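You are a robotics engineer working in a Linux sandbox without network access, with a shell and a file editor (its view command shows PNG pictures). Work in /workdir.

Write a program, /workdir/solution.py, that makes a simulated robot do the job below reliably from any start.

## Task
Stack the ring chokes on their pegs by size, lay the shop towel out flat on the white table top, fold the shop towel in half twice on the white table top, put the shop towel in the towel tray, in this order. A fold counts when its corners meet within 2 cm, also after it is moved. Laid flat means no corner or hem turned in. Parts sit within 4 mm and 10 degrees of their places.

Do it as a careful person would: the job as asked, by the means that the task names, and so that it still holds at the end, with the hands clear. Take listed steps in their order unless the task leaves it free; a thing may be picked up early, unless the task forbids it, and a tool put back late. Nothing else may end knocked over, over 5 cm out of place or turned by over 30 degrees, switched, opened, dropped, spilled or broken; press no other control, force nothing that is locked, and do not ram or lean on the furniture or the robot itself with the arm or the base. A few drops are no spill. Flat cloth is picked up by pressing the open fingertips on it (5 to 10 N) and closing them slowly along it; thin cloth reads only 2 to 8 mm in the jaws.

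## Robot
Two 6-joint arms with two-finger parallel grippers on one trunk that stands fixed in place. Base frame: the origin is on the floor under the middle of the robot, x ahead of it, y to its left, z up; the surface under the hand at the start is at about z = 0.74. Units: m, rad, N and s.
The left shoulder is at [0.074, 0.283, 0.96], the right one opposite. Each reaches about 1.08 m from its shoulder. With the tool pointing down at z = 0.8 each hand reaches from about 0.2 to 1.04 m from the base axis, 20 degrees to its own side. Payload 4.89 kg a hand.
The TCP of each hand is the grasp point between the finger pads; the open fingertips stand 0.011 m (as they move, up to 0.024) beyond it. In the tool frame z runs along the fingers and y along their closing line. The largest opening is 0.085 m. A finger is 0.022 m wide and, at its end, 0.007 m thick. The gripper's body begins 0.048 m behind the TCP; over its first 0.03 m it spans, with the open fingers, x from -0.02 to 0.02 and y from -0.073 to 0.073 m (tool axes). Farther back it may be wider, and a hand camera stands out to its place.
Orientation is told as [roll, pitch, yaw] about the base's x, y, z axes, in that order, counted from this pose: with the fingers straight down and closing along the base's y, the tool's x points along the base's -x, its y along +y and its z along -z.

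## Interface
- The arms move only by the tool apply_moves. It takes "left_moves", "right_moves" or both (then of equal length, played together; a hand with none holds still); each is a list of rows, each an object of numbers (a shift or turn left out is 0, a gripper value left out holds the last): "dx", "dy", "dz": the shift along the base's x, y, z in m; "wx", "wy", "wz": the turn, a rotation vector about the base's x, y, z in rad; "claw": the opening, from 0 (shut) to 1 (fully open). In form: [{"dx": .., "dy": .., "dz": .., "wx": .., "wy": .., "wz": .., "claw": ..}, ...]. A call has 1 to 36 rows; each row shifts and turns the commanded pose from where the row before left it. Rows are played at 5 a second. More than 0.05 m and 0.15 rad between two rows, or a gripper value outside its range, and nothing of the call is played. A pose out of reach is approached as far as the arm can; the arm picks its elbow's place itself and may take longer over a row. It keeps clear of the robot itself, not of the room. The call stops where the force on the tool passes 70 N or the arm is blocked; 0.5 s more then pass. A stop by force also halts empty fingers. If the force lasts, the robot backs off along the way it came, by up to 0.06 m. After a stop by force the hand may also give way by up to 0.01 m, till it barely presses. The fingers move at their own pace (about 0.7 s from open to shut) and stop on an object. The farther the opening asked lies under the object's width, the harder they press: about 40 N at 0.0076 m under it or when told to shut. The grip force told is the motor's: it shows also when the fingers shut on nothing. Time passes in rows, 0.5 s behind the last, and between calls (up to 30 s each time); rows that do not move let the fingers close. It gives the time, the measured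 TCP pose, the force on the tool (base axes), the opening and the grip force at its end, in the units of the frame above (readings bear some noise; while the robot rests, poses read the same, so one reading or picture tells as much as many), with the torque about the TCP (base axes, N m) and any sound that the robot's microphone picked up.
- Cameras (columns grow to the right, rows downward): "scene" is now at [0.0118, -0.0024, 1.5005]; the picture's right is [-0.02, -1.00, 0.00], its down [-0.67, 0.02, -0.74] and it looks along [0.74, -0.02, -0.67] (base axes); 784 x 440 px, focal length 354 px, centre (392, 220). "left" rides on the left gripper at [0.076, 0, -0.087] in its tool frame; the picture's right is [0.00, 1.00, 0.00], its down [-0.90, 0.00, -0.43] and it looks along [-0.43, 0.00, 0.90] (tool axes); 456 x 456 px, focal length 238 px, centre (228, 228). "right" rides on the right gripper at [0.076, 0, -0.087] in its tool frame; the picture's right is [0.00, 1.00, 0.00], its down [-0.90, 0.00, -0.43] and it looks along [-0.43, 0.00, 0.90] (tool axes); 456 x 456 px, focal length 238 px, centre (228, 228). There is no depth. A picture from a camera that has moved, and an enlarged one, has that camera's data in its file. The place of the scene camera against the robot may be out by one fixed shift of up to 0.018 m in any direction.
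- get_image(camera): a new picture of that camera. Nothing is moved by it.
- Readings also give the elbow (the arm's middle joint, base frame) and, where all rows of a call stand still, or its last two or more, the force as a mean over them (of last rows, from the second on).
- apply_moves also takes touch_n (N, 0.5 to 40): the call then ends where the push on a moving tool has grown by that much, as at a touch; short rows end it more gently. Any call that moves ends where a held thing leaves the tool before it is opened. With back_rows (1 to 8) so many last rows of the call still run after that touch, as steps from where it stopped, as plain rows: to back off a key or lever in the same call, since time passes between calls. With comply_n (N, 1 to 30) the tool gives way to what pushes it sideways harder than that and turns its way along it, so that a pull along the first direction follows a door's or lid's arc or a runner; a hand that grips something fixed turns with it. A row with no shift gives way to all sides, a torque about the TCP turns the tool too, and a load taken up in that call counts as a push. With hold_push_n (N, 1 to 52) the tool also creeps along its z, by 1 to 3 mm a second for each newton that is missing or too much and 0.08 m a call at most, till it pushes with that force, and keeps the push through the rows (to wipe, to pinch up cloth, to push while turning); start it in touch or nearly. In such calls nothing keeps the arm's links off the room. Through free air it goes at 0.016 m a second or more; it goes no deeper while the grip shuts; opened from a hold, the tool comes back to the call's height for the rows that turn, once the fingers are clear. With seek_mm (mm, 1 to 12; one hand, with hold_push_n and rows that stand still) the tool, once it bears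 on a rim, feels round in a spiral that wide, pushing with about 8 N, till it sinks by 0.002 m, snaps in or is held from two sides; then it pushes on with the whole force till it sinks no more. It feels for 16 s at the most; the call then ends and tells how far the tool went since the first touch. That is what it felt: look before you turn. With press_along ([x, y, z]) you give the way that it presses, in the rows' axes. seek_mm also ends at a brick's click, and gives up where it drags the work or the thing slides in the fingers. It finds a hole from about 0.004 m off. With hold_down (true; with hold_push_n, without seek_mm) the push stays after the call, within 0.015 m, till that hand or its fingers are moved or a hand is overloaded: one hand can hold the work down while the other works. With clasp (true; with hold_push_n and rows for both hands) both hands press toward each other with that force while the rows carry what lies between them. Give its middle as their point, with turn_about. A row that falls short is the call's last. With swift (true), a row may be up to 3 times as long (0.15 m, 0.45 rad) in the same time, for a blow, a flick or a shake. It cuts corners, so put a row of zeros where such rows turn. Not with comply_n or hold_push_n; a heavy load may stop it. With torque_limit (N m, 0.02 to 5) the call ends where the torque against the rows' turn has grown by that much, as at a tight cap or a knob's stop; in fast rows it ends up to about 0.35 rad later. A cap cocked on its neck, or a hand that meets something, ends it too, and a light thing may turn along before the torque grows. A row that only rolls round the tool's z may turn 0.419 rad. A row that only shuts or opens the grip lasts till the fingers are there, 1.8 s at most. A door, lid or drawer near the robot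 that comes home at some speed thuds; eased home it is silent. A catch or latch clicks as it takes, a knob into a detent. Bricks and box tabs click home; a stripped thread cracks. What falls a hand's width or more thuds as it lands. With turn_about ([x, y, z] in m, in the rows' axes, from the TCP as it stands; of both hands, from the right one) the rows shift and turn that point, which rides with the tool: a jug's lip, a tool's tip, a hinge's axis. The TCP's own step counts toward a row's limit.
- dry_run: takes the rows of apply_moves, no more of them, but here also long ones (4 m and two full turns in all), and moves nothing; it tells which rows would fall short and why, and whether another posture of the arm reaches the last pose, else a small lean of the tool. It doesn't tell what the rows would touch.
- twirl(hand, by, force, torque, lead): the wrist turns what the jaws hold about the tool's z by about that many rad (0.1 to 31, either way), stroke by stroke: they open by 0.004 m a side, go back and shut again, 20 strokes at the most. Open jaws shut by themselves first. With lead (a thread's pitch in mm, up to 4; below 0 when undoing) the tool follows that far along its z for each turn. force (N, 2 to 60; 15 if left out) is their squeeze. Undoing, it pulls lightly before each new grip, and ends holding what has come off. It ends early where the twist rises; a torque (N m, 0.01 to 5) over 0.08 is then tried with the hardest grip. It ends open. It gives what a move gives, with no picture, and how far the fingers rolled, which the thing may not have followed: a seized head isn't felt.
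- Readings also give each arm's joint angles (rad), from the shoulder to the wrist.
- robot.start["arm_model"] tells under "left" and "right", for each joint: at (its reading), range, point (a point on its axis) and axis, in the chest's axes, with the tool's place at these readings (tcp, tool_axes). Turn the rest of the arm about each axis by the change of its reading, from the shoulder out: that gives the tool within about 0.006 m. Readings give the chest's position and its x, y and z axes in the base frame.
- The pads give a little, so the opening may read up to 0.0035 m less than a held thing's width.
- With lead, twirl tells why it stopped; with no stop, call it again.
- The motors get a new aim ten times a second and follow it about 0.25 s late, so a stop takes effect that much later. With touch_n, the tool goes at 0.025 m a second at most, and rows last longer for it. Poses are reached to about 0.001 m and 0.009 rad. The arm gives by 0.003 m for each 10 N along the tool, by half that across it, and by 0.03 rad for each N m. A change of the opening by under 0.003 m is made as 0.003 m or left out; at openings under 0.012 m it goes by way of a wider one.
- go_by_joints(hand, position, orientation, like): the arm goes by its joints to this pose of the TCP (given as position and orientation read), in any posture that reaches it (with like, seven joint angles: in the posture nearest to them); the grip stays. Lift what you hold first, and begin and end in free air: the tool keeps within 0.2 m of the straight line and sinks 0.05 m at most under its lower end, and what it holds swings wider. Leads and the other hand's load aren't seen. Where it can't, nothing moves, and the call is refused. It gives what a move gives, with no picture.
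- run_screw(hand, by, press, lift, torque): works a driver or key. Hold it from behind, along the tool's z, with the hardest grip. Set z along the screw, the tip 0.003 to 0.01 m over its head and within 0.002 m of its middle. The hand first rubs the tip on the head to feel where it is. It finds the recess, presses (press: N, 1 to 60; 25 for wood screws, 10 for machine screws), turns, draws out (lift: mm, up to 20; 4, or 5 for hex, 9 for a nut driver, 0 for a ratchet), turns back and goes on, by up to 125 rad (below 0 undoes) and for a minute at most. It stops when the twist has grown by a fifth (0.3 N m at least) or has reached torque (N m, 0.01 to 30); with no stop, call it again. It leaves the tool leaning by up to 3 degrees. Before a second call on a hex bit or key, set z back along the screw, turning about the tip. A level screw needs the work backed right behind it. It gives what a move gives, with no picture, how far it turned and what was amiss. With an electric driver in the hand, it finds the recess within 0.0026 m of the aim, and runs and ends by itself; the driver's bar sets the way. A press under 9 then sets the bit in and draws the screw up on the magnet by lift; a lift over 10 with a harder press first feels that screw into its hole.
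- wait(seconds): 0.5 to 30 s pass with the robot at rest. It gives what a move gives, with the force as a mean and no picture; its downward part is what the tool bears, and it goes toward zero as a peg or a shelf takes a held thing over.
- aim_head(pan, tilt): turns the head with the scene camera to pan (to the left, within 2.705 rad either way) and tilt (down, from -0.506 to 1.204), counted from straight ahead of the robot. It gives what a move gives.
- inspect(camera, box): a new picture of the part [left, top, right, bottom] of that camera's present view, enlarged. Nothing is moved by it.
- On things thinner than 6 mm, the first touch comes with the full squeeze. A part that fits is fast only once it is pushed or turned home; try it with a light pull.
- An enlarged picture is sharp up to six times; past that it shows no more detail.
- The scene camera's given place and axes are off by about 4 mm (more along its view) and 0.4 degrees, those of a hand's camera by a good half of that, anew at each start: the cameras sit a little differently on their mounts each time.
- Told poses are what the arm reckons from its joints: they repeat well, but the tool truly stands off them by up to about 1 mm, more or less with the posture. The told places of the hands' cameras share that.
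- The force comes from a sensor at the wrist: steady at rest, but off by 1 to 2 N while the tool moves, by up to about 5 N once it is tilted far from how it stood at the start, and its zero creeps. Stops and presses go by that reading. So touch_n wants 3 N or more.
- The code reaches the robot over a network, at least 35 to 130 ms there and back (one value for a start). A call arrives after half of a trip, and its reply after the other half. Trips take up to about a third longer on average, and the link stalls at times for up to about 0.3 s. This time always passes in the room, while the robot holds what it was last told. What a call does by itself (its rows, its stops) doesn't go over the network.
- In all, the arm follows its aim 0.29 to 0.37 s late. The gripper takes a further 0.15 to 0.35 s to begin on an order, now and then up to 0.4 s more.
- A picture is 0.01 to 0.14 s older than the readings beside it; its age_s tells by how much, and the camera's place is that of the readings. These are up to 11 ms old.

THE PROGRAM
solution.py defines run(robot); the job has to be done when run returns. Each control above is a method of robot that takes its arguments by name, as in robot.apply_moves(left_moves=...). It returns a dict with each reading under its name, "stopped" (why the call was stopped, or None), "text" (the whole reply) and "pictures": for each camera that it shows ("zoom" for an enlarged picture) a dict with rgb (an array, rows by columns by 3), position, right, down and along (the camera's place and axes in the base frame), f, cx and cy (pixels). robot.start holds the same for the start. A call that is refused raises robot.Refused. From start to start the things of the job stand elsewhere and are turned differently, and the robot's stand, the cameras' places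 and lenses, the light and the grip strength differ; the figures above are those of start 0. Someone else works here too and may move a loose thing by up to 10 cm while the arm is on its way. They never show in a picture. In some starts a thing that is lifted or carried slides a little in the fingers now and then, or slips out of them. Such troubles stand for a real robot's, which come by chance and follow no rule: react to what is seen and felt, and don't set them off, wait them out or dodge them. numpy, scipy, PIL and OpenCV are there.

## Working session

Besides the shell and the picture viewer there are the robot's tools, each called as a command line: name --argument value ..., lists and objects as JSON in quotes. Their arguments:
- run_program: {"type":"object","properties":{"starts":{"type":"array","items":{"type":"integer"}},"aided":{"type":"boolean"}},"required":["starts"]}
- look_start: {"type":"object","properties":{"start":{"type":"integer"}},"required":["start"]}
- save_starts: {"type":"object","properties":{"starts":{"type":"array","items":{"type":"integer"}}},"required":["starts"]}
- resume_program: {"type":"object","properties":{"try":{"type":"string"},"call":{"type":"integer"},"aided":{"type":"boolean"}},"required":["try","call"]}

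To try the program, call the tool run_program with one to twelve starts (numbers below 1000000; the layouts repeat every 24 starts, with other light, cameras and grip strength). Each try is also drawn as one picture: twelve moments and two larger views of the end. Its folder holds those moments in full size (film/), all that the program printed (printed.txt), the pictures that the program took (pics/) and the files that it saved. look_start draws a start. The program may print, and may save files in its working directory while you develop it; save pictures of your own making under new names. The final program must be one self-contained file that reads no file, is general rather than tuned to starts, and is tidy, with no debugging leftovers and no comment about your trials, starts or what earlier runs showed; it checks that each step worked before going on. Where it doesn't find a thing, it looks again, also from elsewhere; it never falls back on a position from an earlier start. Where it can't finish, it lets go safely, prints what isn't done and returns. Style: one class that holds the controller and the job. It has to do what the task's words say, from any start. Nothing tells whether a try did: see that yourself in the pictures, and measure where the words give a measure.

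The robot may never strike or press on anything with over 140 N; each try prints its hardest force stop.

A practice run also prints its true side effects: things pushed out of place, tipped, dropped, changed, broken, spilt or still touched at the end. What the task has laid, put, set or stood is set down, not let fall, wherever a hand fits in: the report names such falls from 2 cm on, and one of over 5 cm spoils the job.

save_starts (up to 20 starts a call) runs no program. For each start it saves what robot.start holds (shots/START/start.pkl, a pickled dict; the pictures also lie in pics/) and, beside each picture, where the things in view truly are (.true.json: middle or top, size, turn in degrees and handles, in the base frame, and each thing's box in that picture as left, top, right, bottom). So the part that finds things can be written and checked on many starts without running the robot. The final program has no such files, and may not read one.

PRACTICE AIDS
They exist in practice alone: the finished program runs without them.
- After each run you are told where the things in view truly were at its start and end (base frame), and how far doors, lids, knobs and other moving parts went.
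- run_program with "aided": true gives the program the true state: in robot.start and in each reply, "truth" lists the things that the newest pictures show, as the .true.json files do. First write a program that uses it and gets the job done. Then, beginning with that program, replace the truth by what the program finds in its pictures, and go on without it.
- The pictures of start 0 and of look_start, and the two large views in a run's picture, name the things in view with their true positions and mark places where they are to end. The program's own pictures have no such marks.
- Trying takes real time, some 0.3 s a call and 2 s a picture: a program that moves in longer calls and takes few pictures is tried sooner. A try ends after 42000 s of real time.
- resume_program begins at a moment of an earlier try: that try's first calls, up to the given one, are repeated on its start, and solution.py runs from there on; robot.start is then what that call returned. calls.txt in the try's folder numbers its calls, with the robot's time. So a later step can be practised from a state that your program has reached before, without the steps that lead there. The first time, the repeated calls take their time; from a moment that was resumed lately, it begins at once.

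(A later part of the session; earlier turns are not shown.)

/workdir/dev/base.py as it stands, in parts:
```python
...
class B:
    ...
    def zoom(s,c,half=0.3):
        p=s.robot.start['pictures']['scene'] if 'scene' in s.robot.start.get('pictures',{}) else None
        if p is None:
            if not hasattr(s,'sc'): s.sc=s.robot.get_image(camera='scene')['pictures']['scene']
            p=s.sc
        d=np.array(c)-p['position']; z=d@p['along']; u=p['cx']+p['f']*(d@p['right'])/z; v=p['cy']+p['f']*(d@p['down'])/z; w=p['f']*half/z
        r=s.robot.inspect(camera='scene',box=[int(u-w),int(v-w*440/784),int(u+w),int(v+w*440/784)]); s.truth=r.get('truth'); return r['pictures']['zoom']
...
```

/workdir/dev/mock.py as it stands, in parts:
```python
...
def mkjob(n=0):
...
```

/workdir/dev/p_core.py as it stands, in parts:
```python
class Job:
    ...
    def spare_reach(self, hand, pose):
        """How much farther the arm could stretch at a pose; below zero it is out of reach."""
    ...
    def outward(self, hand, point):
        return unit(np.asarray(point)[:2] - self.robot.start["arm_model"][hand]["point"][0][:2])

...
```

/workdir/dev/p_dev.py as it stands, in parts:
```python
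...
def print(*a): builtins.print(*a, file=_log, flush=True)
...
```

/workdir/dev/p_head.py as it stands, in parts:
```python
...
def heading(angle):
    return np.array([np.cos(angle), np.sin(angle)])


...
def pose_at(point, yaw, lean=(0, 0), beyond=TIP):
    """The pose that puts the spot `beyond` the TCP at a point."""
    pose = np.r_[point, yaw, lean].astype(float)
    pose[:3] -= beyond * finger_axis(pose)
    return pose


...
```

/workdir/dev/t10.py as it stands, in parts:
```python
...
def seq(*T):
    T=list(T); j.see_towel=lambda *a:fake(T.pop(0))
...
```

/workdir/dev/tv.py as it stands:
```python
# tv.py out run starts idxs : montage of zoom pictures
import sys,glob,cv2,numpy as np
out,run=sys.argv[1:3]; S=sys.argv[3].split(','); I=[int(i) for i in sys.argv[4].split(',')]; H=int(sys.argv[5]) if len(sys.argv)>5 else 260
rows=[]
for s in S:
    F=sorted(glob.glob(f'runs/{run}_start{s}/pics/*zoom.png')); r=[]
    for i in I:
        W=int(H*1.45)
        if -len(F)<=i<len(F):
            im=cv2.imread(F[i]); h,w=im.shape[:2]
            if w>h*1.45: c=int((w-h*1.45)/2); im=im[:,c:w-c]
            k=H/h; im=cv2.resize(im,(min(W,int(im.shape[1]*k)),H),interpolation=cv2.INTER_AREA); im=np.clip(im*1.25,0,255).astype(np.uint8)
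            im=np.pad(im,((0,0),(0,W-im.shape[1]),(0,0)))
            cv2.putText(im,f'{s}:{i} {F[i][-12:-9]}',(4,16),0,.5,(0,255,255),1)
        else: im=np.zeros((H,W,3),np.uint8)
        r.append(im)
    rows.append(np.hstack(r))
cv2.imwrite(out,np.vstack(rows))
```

```bash
cd /workdir && ls runs/016_start6/pics | head -80 | tr '\n' ' '; python3 - <<'E'
import glob
for s in (0,6):
    F=sorted(glob.glob(f'runs/016_start{s}/pics/*zoom.png')); print(s,len(F),[f[-12:-9] for f in F])
E
cat runs/016_start6/calls.txt | sed -n 36,130p | cut -c1-150
```

```text
000_left.json 000_left.png 000_right.json 000_right.png 000_scene.json 000_scene.png 005_scene.json 005_scene.png 006_zoom.json 006_zoom.png 008_zoom.json 008_zoom.png 011_zoom.json 011_zoom.png 014_zoom.json 014_zoom.png 016_zoom.json 016_zoom.png 020_zoom.json 020_zoom.png 023_zoom.json 023_zoom.png 025_zoom.json 025_zoom.png 050_zoom.json 050_zoom.png 051_zoom.json 051_zoom.png 052_zoom.json 052_zoom.png 058_zoom.json 058_zoom.png 059_zoom.json 059_zoom.png 068_zoom.json 068_zoom.png 072_zoom.json 072_zoom.png 073_zoom.json 073_zoom.png 077_zoom.json 077_zoom.png 078_zoom.json 078_zoom.png 094_zoom.json 094_zoom.png 095_zoom.json 095_zoom.png 104_zoom.json 104_zoom.png 107_zoom.json 107_zoom.png 108_zoom.json 108_zoom.png 112_zoom.json 112_zoom.png 113_zoom.json 113_zoom.png 127_zoom.json 127_zoom.png 128_zoom.json 128_zoom.png 136_zoom.json 136_zoom.png 140_zoom.json 140_zoom.png 141_zoom.json 141_zoom.png 144_zoom.json 144_zoom.png 145_zoom.json 145_zoom.png 147_zoom.json 147_zoom.png 152_zoom.json 152_zoom.png 153_zoom.json 153_zoom.png 162_zoom.json 162_zoom.png 0 32 ['005', '007', '010', '013', '015', '019', '022', '024', '040', '041', '042', '049', '050', '060', '061', '062', '066', '067', '071', '072', '089',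 '090', '099', '102', '103', '107', '108', '122', '123', '131', '139', '147']
6 52 ['006', '008', '011', '014', '016', '020', '023', '025', '050', '051', '052', '058', '059', '068', '072', '073', '077', '078', '094', '095', '104', '107', '108', '112', '113', '127', '128', '136', '140', '141', '144', '145', '147', '152', '153', '162', '170', '173', '176', '179', '183', '184', '194', '195', '196', '204', '211', '215', '218', '220', '222', '227']
36 75.9 s apply_moves
37 75.9 s inspect
38 76.1 s inspect
39 76.2 s inspect
40 79.8 s apply_moves
41 82.8 s apply_moves
42 83.7 s apply_moves
43 86.8 s apply_moves
44 86.8 s inspect
45 87.0 s inspect
46 93.5 s apply_moves
47 94.9 s apply_moves
48 96.8 s apply_moves
49 99.5 s apply_moves
50 100.8 s apply_moves
51 104.3 s apply_moves
52 104.4 s inspect
53 109.1 s apply_moves
54 112.0 s apply_moves
55 112.0 s inspect
56 112.1 s inspect
57 114.1 s apply_moves
58 115.0 s apply_moves
59 115.0 s inspect
60 115.1 s inspect
61 117.5 s apply_moves
62 118.8 s apply_moves
63 126.7 s apply_moves
64 128.0 s apply_moves
65 129.3 s apply_moves
66 130.2 s apply_moves
67 131.5 s apply_moves
68 134.7 s apply_moves
69 139.2 s apply_moves
70 140.7 s apply_moves
71 142.1 s apply_moves
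72 145.8 s apply_moves
73 145.8 s inspect
74 146.1 s inspect
75 150.4 s apply_moves
76 151.7 s apply_moves
77 153.7 s apply_moves
78 155.8 s apply_moves
79 157.1 s apply_moves
80 160.4 s apply_moves
81 160.5 s inspect
82 165.0 s apply_moves
83 167.9 s apply_moves
84 167.9 s inspect
85 168.0 s inspect
86 170.0 s apply_moves
87 170.9 s apply_moves
88 170.9 s inspect
89 171.0 s inspect
90 173.4 s apply_moves
91 174.7 s apply_moves
92 176.6 s apply_moves
93 177.9 s apply_moves
94 178.9 s apply_moves
95 180.2 s apply_moves
96 183.3 s apply_moves
97 187.8 s apply_moves
98 189.2 s apply_moves
99 190.5 s apply_moves
100 194.4 s apply_moves
101 194.4 s inspect
102 194.7 s inspect
103 198.6 s apply_moves
104 199.9 s apply_moves
105 201.8 s apply_moves
106 203.7 s apply_moves
107 205.1 s apply_moves
108 208.4 s apply_moves
109 208.4 s inspect
110 212.7 s apply_moves
111 215.7 s apply_moves
112 215.7 s inspect
113 215.8 s inspect
114 217.8 s apply_moves
115 218.7 s apply_moves
116 218.7 s inspect
117 218.8 s inspect
118 223.0 s apply_moves
119 223.0 s inspect
120 224.6 s apply_moves
121 225.9 s apply_moves
122 229.9 s apply_moves
123 230.0 s inspect
124 230.2 s inspect
125 235.4 s apply_moves
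126 236.8 s apply_moves
127 238.7 s apply_moves
128 246.4 s apply_moves
129 247.7 s apply_moves
130 251.3 s apply_moves
```

View /workdir/runs/016_start6/film.png

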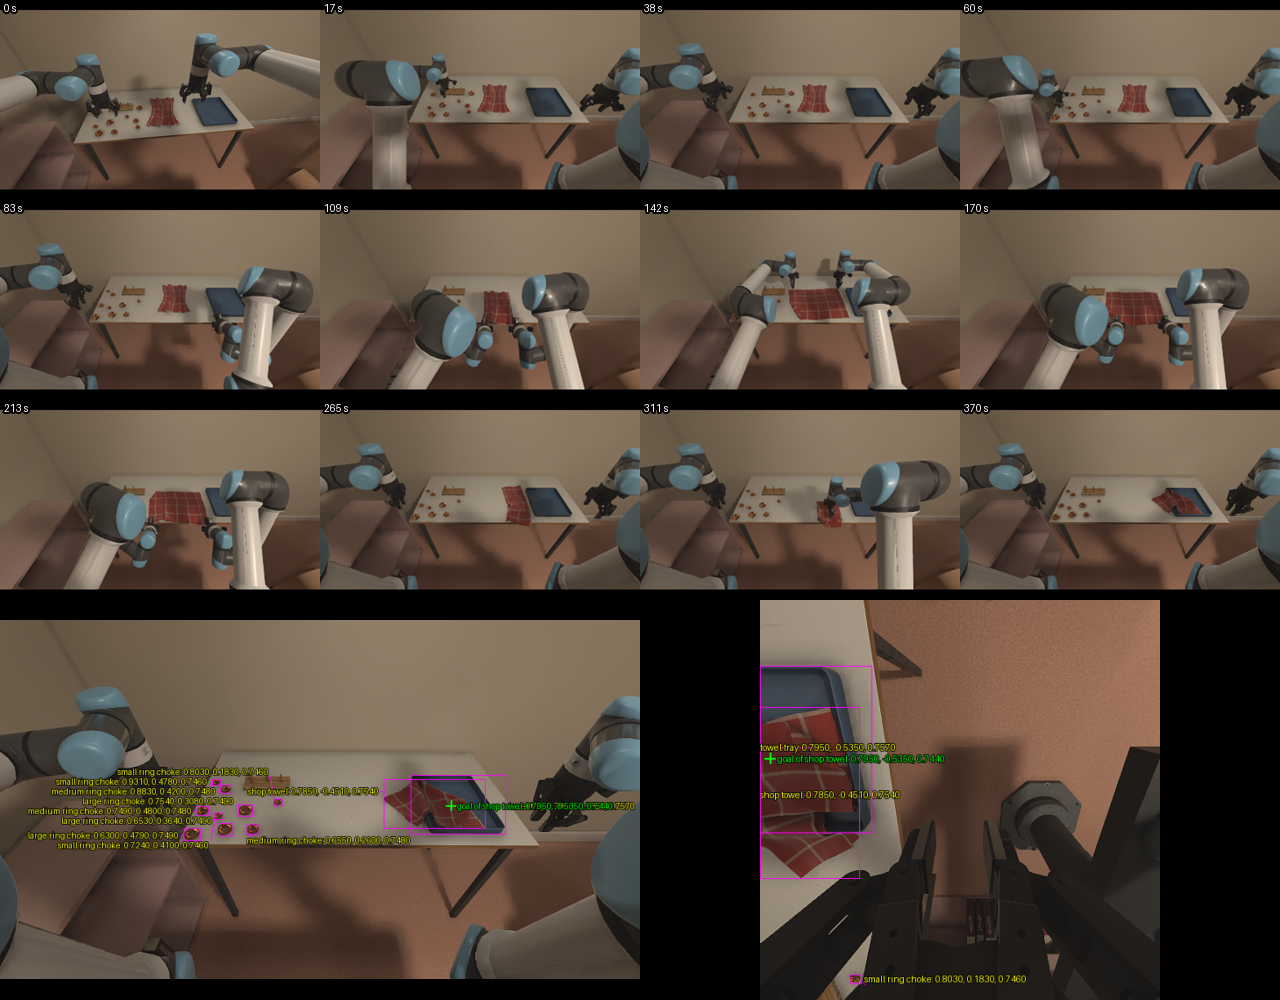

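```bash
cd /workdir && cat > dev/seq.py <<'E'
# seq.py out run start first last H ncols : grid of zoom pictures
import sys,glob,cv2,numpy as np
out,run,s=sys.argv[1:4]; F=sorted(glob.glob(f'runs/{run}_start{s}/pics/*zoom.png'))
I=[]
for p in sys.argv[4].split(','):
    if ':' in p: a,b=p.split(':'); I+=list(range(int(a),int(b) if b else len(F)))
    else: I.append(int(p))
H=int(sys.argv[5]); n=int(sys.argv[6]); W=int(H*1.3); T=[]
for i in I:
    if i>=len(F): continue
    im=cv2.imread(F[i]); h,w=im.shape[:2]
    if w>h*1.3: c=int((w-h*1.3)/2); im=im[:,c:w-c]
    k=H/h; im=cv2.resize(im,(min(W,int(im.shape[1]*k)),H),interpolation=cv2.INTER_AREA); im=np.clip(im*1.4,0,255).astype(np.uint8)
    im=np.pad(im,((0,0),(0,W-im.shape[1]),(0,0))); cv2.putText(im,f'{s}:{i}',(4,16),0,.5,(0,255,255),1); T.append(im)
while len(T)%n: T.append(np.zeros_like(T[0]))
cv2.imwrite(out,np.vstack([np.hstack(T[i:i+n]) for i in range(0,len(T),n)]))
E
python3 dev/seq.py dev/v.png 016 6 12:32 290 5; python3 dev/seq.py dev/v2.png 016 6 32: 290 5
```

```text
(no output)
```

View /workdir/dev/v.png

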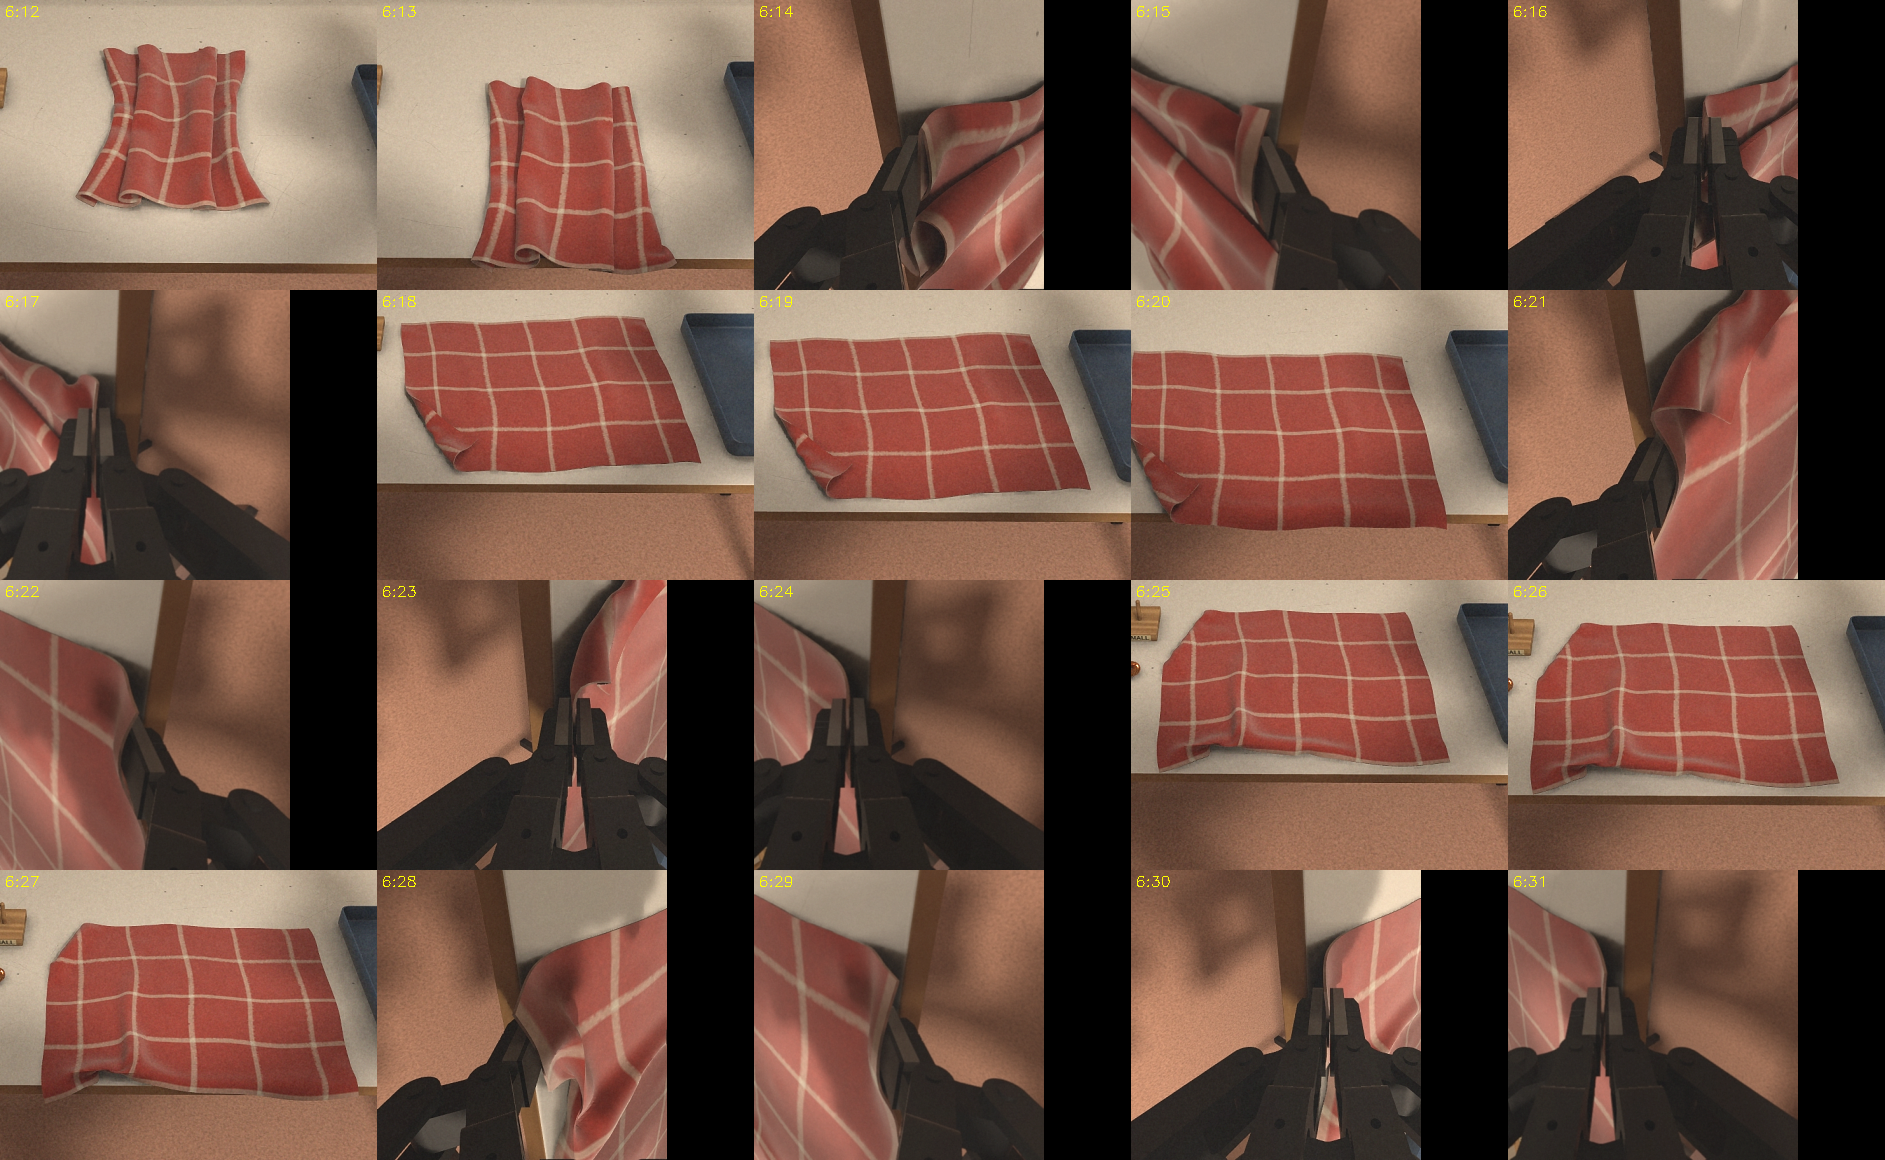

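View /workdir/dev/v2.png

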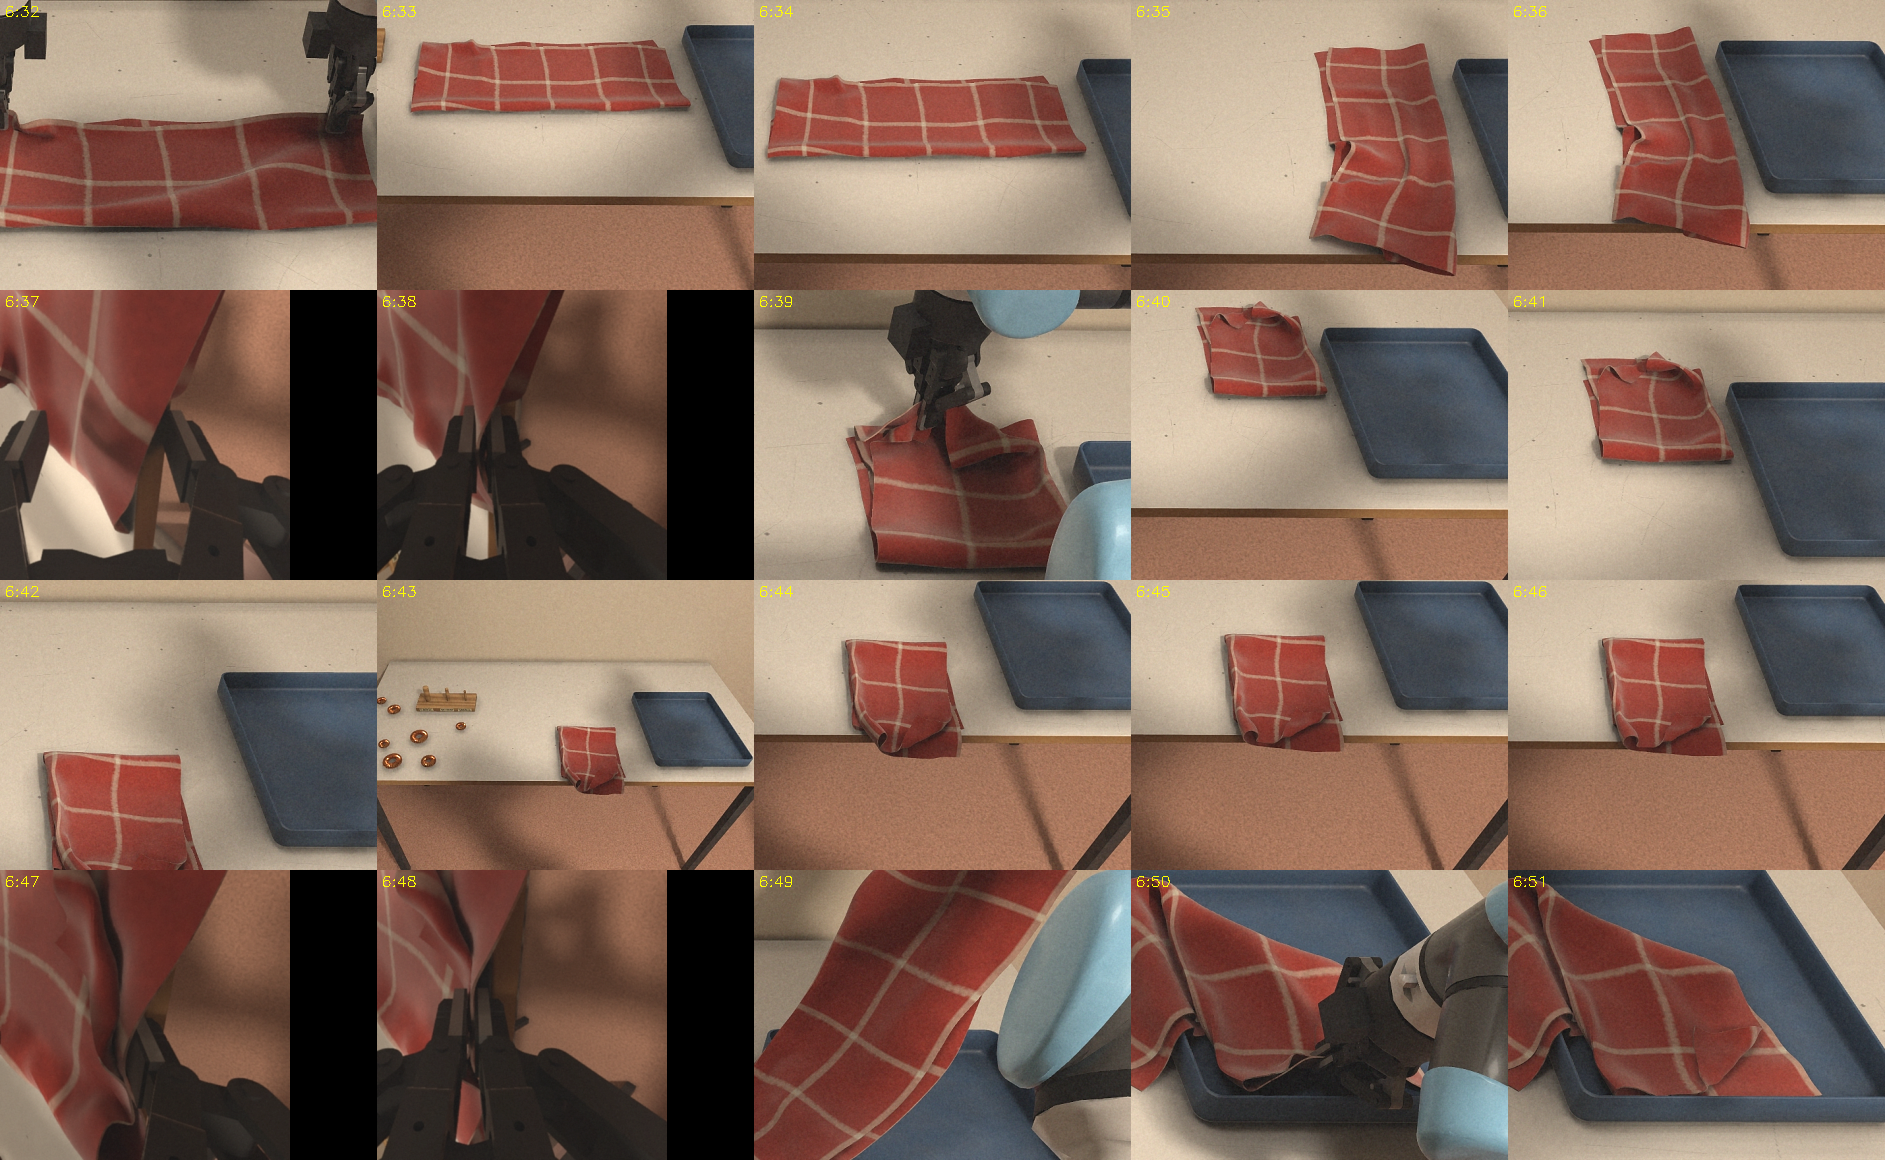

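```bash
cd /workdir && python3 dev/tv.py dev/v.png 016 1,2,4,5 -5,-4,-3,-2,-1 250
```

```text
(no output)
```

View /workdir/dev/v.png

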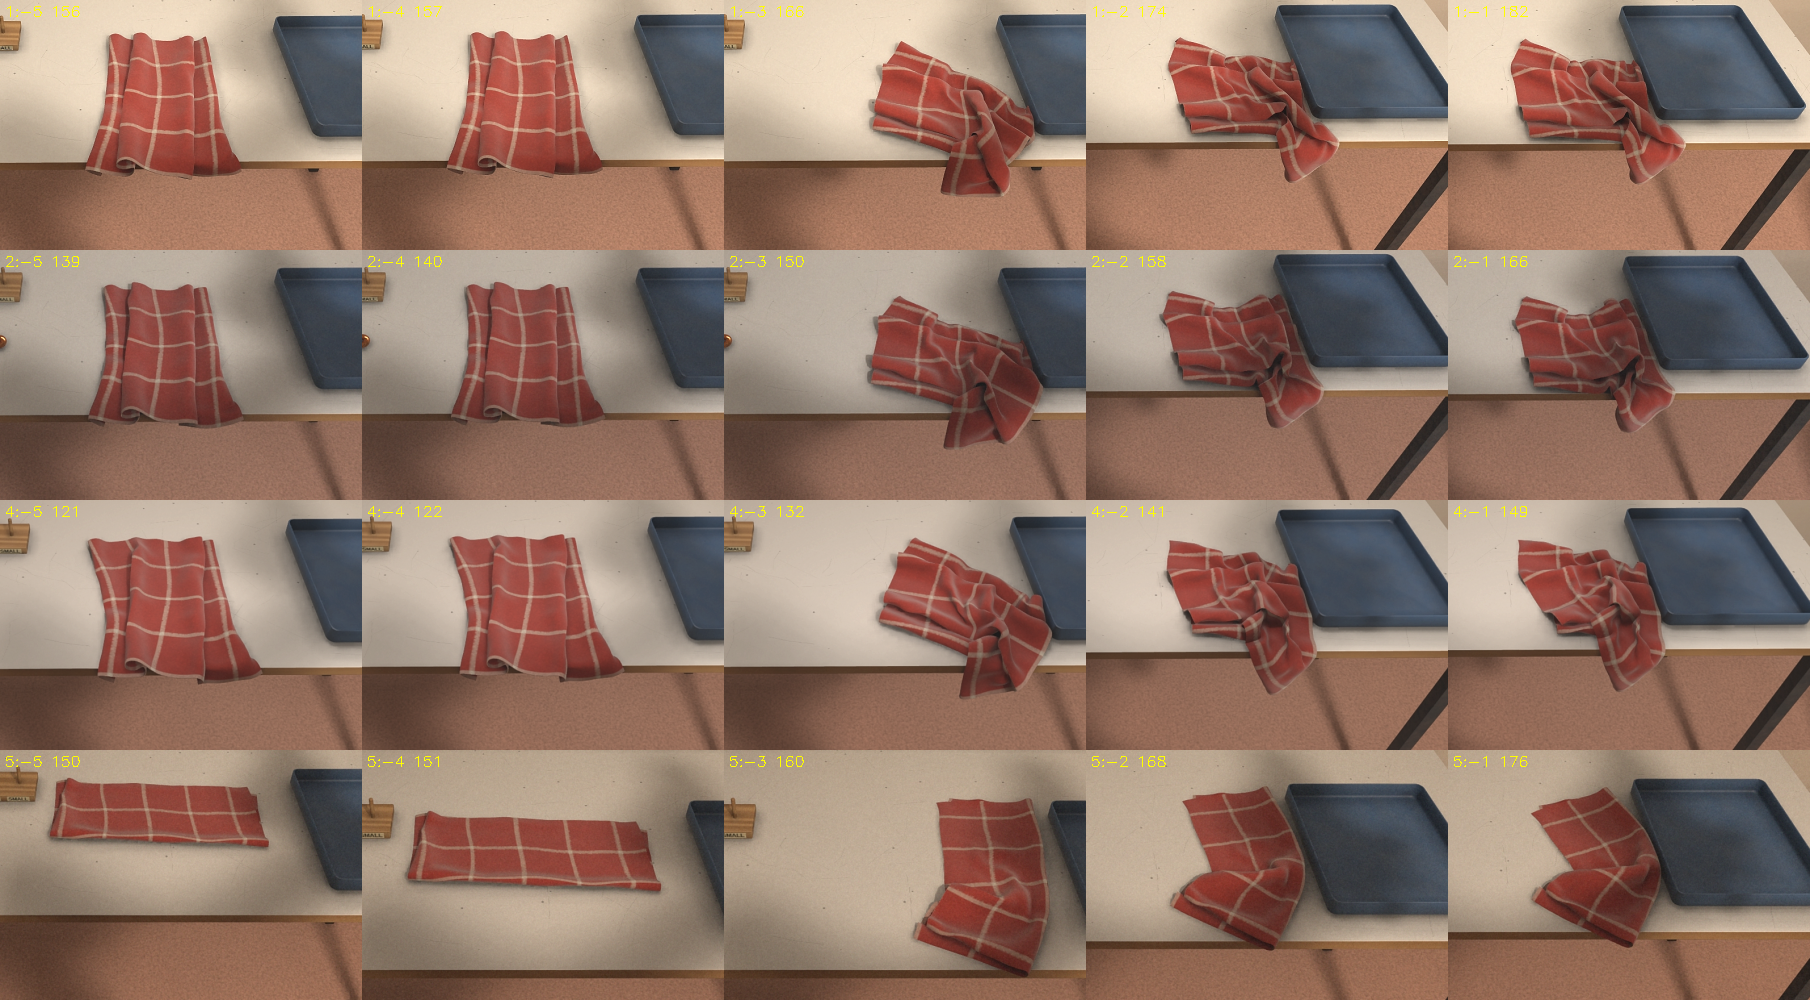

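```bash
cd /workdir
cat dev/mock.py dev/t10.py dev/off.py; python3 - <<'E'
import pickle,numpy as np
np.set_printoptions(precision=3,suppress=True)
s=pickle.load(open('shots/0/start.pkl','rb'))
for h in ('left','right'):
    m=s['arm_model'][h]
    for k,v in m.items(): print(h,k,np.array(v).round(3).tolist())
E
```

```text
# kinematic mock to shake out exceptions and signs
from off import *
import builtins
class Mock:
    class Refused(Exception): pass
    def __init__(s, n=0):
        s.start = pickle.load(open(f'/workdir/shots/{n}/start.pkl','rb')); s.st = {k:v for k,v in s.start.items() if k not in('pictures','arm_model')}; s.n=0; s.truth=None; s.verbose=True
    def apply_moves(s, **k):
        s.n+=1; st=dict(s.st); st['stopped']=None; st['text']=''
        L=[len(k[h+'_moves']) for h in HANDS if h+'_moves' in k]; assert len(set(L))==1 and 1<=L[0]<=36, L
        for h in HANDS:
            for r in k.get(h+'_moves',[]):
                d=np.array([r.get(a,0) for a in ROW_KEYS]); assert np.linalg.norm(d[:3])<=.05 and np.linalg.norm(d[3:])<=.15,d
                st[h+'_position']=np.array(st[h+'_position'])+d[:3]
                st[h+'_orientation']=(Rotation.from_rotvec(d[3:])*Rotation.from_euler('xyz',st[h+'_orientation'])).as_euler('xyz')
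                if 'claw' in r: assert 0<=r['claw']<=1; st[h+'_gripper_width']=max(.002,r['claw']*.085)
        sp=gap(st['left_position'][:2],st['right_position'][:2]); T=3.0*(sp>.42)*(sp<.5)
        st['left_force']=[0,-T,0]; st['right_force']=[0,T,0]
        st['t']+=L[0]*.2+.6; s.st=st; return st
def fake(corners):
    cell=.001; mid=np.mean(corners,axis=0); steps=np.arange(-310,311)*cell
    xy=np.stack(np.meshgrid(steps,steps,indexing='ij'),-1)+mid
    m=np.zeros(xy.shape[:2],np.uint8); cv2.fillPoly(m,[np.round((np.array(corners)-xy[0,0])/cell)[:,::-1].astype(np.int32)],1)
    col=np.zeros(xy.shape[:2]+(3,),np.float32); col[m>0]=(.6,.02,0)
    return Job.towel_in(SimpleNamespace(xy=xy,cell=cell,colours=col))
def rect(x0,x1,y0,y1): return [(x0,y1),(x0,y0),(x1,y0),(x1,y1)]
def mkjob(n=0):
    j=Job(Mock(n)); j.P={}; j.table=np.array([[.6,-.77],[1.18,.51]])
    j.board=SimpleNamespace(middle=np.array([.92,.235]),across=np.array([1.,0]),half=np.array([.04,.1]))
    j.vs_towel=j.vs_points=lambda *a:''
    j.state=lambda hs:' '.join(f"{h[0]}:{np.round(j.tip(h)*1000).astype(int).tolist()} yaw{j.pose(h)[3]:.2f} lean{np.round(j.pose(h)[4:],2)}" for h in hs)
    j.look_around=lambda *a,**k:None
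    mv=j.move
    def move(paths,**k):
        r=mv(paths,**k)
        if j.robot.verbose: print('     >',j.state(paths))
        return r
    j.move=move
    return j
TRAY=SimpleNamespace(middle=np.array([.795,-.535]),along=np.array([1.,0]),corners=np.array(rect(.64,.95,-.67,-.40)),half=np.array([.155,.135]))
from mock import *
j=mkjob(); j.park(); j.tray=TRAY; j.lane=-.13; j.edge=j.felt_edge=.6; j.robot.n=0
def seq(*T):
    T=list(T); j.see_towel=lambda *a:fake(T.pop(0))
seq([(.67,-.12),(.777,-.345),(1.07,-.196),(.963,0)],rect(.58,.91,-.25,0)); print('F'); j.spread_towel(); j.park()
seq(rect(.62,.96,-.358,.098),rect(.58,.92,-.358,.098)); print('fold1'); t=j.bring_corners_over(-.13); j.fold(t,dict(zip(HANDS,j.hem_spots(t,(MARGIN,-MARGIN))))); j.park()
seq(rect(.742,.92,-.358,.098),rect(.58,1.035,-.365,-.195)); print('fold2'); t=j.bring_end_over(np.array([0,1]),-.29,.004); j.fold(t,{'right':j.hem_spots(t,[.075])[0]}); j.park()
seq(rect(.8,1.035,-.365,-.195),rect(.58,.8,-.315,-.145)); print('tray'); t=j.bring_end_over(np.array([1,0]),-.23,.004); j.put_in_tray(t); j.park()
print(j.now['t'])
import pickle, json, glob, numpy as np, cv2, types, sys
src=''.join(open(f'/workdir/dev/{p}.py').read() for p in('p_head','p_core','p_rings','p_towel') if glob.glob(f'/workdir/dev/{p}.py'))
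exec(compile(src,'sol','exec'))
np.set_printoptions(precision=4,suppress=True,linewidth=160)
def told(f):
    c=json.load(open(f[:-4]+'.json')); c={k:(np.array(v) if isinstance(v,list) else v) for k,v in c.items()}; c['rgb']=cv2.imread(f)[...,::-1].copy(); return c
def job(s):
    return Job(types.SimpleNamespace(start=pickle.load(open(f'/workdir/shots/{s%24}/start.pkl','rb'))))
left at [-0.101, 0.325, 0.0, 1.535, 1.86, 1.57, -0.102]
left range [[-2.967, 2.967], [-1.658, 1.955], [0.0, 0.0], [0.035, 2.862], [-1.152, 4.765], [-2.967, 2.967], [-3.054, 3.054]]
left point [[0.06, 0.42, 0.0], [0.074, 0.283, 0.0], [0.074, 0.283, 0.0], [0.196, 0.427, 0.403], [0.57, 0.465, 0.291], [0.582, 0.338, 0.291], [0.682, 0.349, 0.191]]
left axis [[0.0, 0.0, -1.0], [-0.101, 0.995, 0.0], [0.0, 0.0, 0.0], [-0.101, 0.995, 0.0], [0.101, -0.995, 0.0], [0.995, 0.101, 0.0], [-0.0, 0.0, 1.0]]Traceback (most recent call last):
  File "<stdin>", line 6, in <module>
numpy._core._exceptions._UFuncOutputCastingError: Cannot cast ufunc 'multiply' output from dtype('float64') to dtype('bool') with casting rule 'same_kind'
```

```bash
cd /workdir/dev && cat kin.py ik.py | head -80; cat > t12.py <<'E'
from mock import *
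j=mkjob()
def need(hand,tip,dirn=None,yaw=0):
    d=j.outward(hand,tip) if dirn is None else np.array(dirn)
    for a in np.arange(0,1.58,.02):
        if j.spare_reach(hand,pose_at(tip,yaw,a*d))>0: return round(a,2)
print('F end / fold1 end, lean along x')
for x in (1.0,1.02,1.05):
    print(x,[(y,need('left',(x,y+.148,.75),(1,0)),need('right',(x,y-.148,.75),(1,0))) for y in (-.13,-.1,-.07,-.04)])
print('hang', [need('left',(x,.03,1.23),(1,0)) for x in (.6,.7,1.05)])
print('tray left')
for x in (.67,.72,.77,.82):
    print(x,[(z,need('left',(x,-.44,z)),need('left',(x,-.44,z),(1,0)),need('left',(x,-.44,z),heading(-.5))) for z in (.76,.84,.92)])
E
python3 t12.py
```

```text
import pickle, numpy as np, json
from scipy.spatial.transform import Rotation as Rot
def cam(f):
    c=json.load(open(f)); return {k:(np.array(v) if isinstance(v,list) else v) for k,v in c.items()}
def ray(c,u,v):
    d=c['along']+c['right']*(u-c['cx'])/c['f']+c['down']*(v-c['cy'])/c['f']; return d/np.linalg.norm(d)
def plane(c,u,v,z):
    d=ray(c,u,v); return c['position']+d*(z-c['position'][2])/d[2]
def tri(obs):
    A=np.zeros((3,3));b=np.zeros(3)
    for c,u,v in obs:
        d=ray(c,u,v);M=np.eye(3)-np.outer(d,d);A+=M;b+=M@c['position']
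    return np.linalg.solve(A,b)
if __name__=='__main__':
    P='runs/003_start0/pics/'
    z=cam(P+'001_zoom.json'); a=cam(P+'004_left.json'); b=cam(P+'006_left.json')
    s=456/500
    for nm,zt,zb,at,bt,ab,bb in [('L',(362,163),(380,240),(324,291),(840-500,392),(314,258),(823-500,331)),('M',(485,171),(497,237),(237,286),(735-500,384),(238,257),(738-500,330)),('S',(590,180),(597,235),(168,280),(651-500,374),(178,258),(667-500,331))]:
        print(nm,tri([(z,*zt),(a,at[0]*s,at[1]*s),(b,bt[0]*s,bt[1]*s)]),tri([(a,at[0]*s,at[1]*s),(b,bt[0]*s,bt[1]*s)]),tri([(z,*zb),(a,ab[0]*s,ab[1]*s),(b,bb[0]*s,bb[1]*s)]))
    for u,v in [(333,201),(660,196),(655,279),(309,285)]: print(plane(z,u,v,0.76))
    allr=[]
    for s in range(24):
        t=json.load(open(f'shots/{s}/pics/000_scene.true.json'))['things']
        R=np.array([x['centre'][:2]+[x['size'][0]/2] for x in t if 'choke' in x['name']])
        D=np.linalg.norm(R[:,None,:2]-R[None,:,:2],axis=2)-R[:,None,2]-R[None,:,2]+np.eye(len(R))*9
        d=pickle.load(open(f'shots/{s}/start.pkl','rb'))
        print(s,'x',R[:,0].min(),R[:,0].max(),'y',R[:,1].min(),R[:,1].max(),'gap %.3f'%D.min(),'reach %.3f'%np.linalg.norm(R[:,:2]-[.06,.42],axis=1).max(),{x['size'][0] for x in t if 'choke' in x['name']},max(x['tilt'] for x in t if 'choke' in x['name']),d['left_position'],d['right_position'],d['pictures']['scene']['f'],d['pictures']['left']['f'],d['pictures']['scene']['position'])
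import pickle, numpy as np, sys
from scipy.spatial.transform import Rotation as Rot
from scipy.optimize import least_squares
sys.path.insert(0,'dev')
from base import lean
D=pickle.load(open('shots/0/start.pkl','rb'))
J=[0,1,3,4,5,6]
def fk(h,q):
    m=D['arm_model'][h]; R=np.eye(3); t=np.zeros(3); pts=[]
    for j,a in zip(J,q):
        p=np.array(m['point'][j]); ax=np.array(m['axis'][j]); pts.append(R@p+t+[0,0,.96])
        Q=Rot.from_rotvec(ax/np.linalg.norm(ax)*(a-m['at'][j])).as_matrix()
        t=t+R@(p-Q@p); R=R@Q
    return R@np.array(m['tcp'])+t+[0,0,.96], R@np.array(m['tool_axes']).T, pts
R0=np.diag([-1.,1,-1])
def ik(h,p,R):
    m=D['arm_model'][h]; T=R.as_matrix()@R0
    lo=np.array([m['range'][j][0] for j in J]); hi=np.array([m['range'][j][1] for j in J]); lo[2]=0.07
    def f(q):
        a,B,_=fk(h,q); return np.r_[a-p,0.3*Rot.from_matrix(B@T.T).as_rotvec()]
    best=None
    for q6 in(0,2,-2):
        q0=np.array([m['at'][j] for j in J]); q0[5]=q6
        r=least_squares(f,q0,bounds=(lo,hi))
        if best is None or r.cost<best.cost-1e-9: best=r
    return best.x,np.linalg.norm(best.fun)
if __name__=='__main__':
    m=D['arm_model']['left']; P=np.array(m['point']); print(np.linalg.norm(np.diff(P[[0,1,3,4,5,6]],axis=0),axis=1))
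    d=np.radians
    for h,p,yaw,t,tw in [('left',[.94,.09,.765],-90,0,0),('left',[.94,.09,.765],-90,5,0),('left',[.94,.09,.765],-90,10,0),('left',[.94,.09,.765],-90,15,-90),('left',[.94,.09,.765],-90,25,-90),('left',[.94,.09,.765],-70,15,-70),('left',[.94,.09,.765],-45,10,-45),('left',[.94,.09,.765],0,10,0),('right',[.95,-.35,.765],90,0,0),('left',[.93,.09,1.09],-90,45,0),('left',[.85,.09,1.09],-90,20,0),('left',[.79,.09,.765],-90,-25,0),('left',[.923,.18,.80],90,0,0),('left',[.923,.18,.86],90,0,0),('left',[1.008,.464,.765],0,10,0),('right',[.705,.10,.765],0,0,0)]:
        q,e=ik(h,np.array(p),lean(d(yaw),d(t),d(tw))); print(h,p,yaw,t,tw,np.round(q,2),'err %.4f'%e)
F end / fold1 end, lean along x
1.0 [(-0.13, np.float64(0.48), np.float64(0.12)), (-0.1, np.float64(0.4), np.float64(0.14)), (-0.07, np.float64(0.34), np.float64(0.16)), (-0.04, np.float64(0.3), np.float64(0.2))]
1.02 [(-0.13, np.float64(0.6), np.float64(0.2)), (-0.1, np.float64(0.5), np.float64(0.22)), (-0.07, np.float64(0.44), np.float64(0.24)), (-0.04, np.float64(0.38), np.float64(0.28))]
1.05 [(-0.13, np.float64(0.9), np.float64(0.32)), (-0.1, np.float64(0.72), np.float64(0.34)), (-0.07, np.float64(0.62), np.float64(0.38)), (-0.04, np.float64(0.54), np.float64(0.42))]
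hang [np.float64(0.0), np.float64(0.08), None]
tray left
0.67 [(0.76, np.float64(0.6), None, np.float64(0.74)), (0.84, np.float64(0.6), None, np.float64(0.72)), (0.92, np.float64(0.64), None, np.float64(0.76))]
0.72 [(0.76, np.float64(0.86), None, None), (0.84, np.float64(0.8), None, None), (0.92, np.float64(0.82), None, np.float64(1.12))]
0.77 [(0.76, None, None, None), (0.84, None, None, None), (0.92, None, None, None)]
0.82 [(0.76, None, None, None), (0.84, None, None, None), (0.92, None, None, None)]
```

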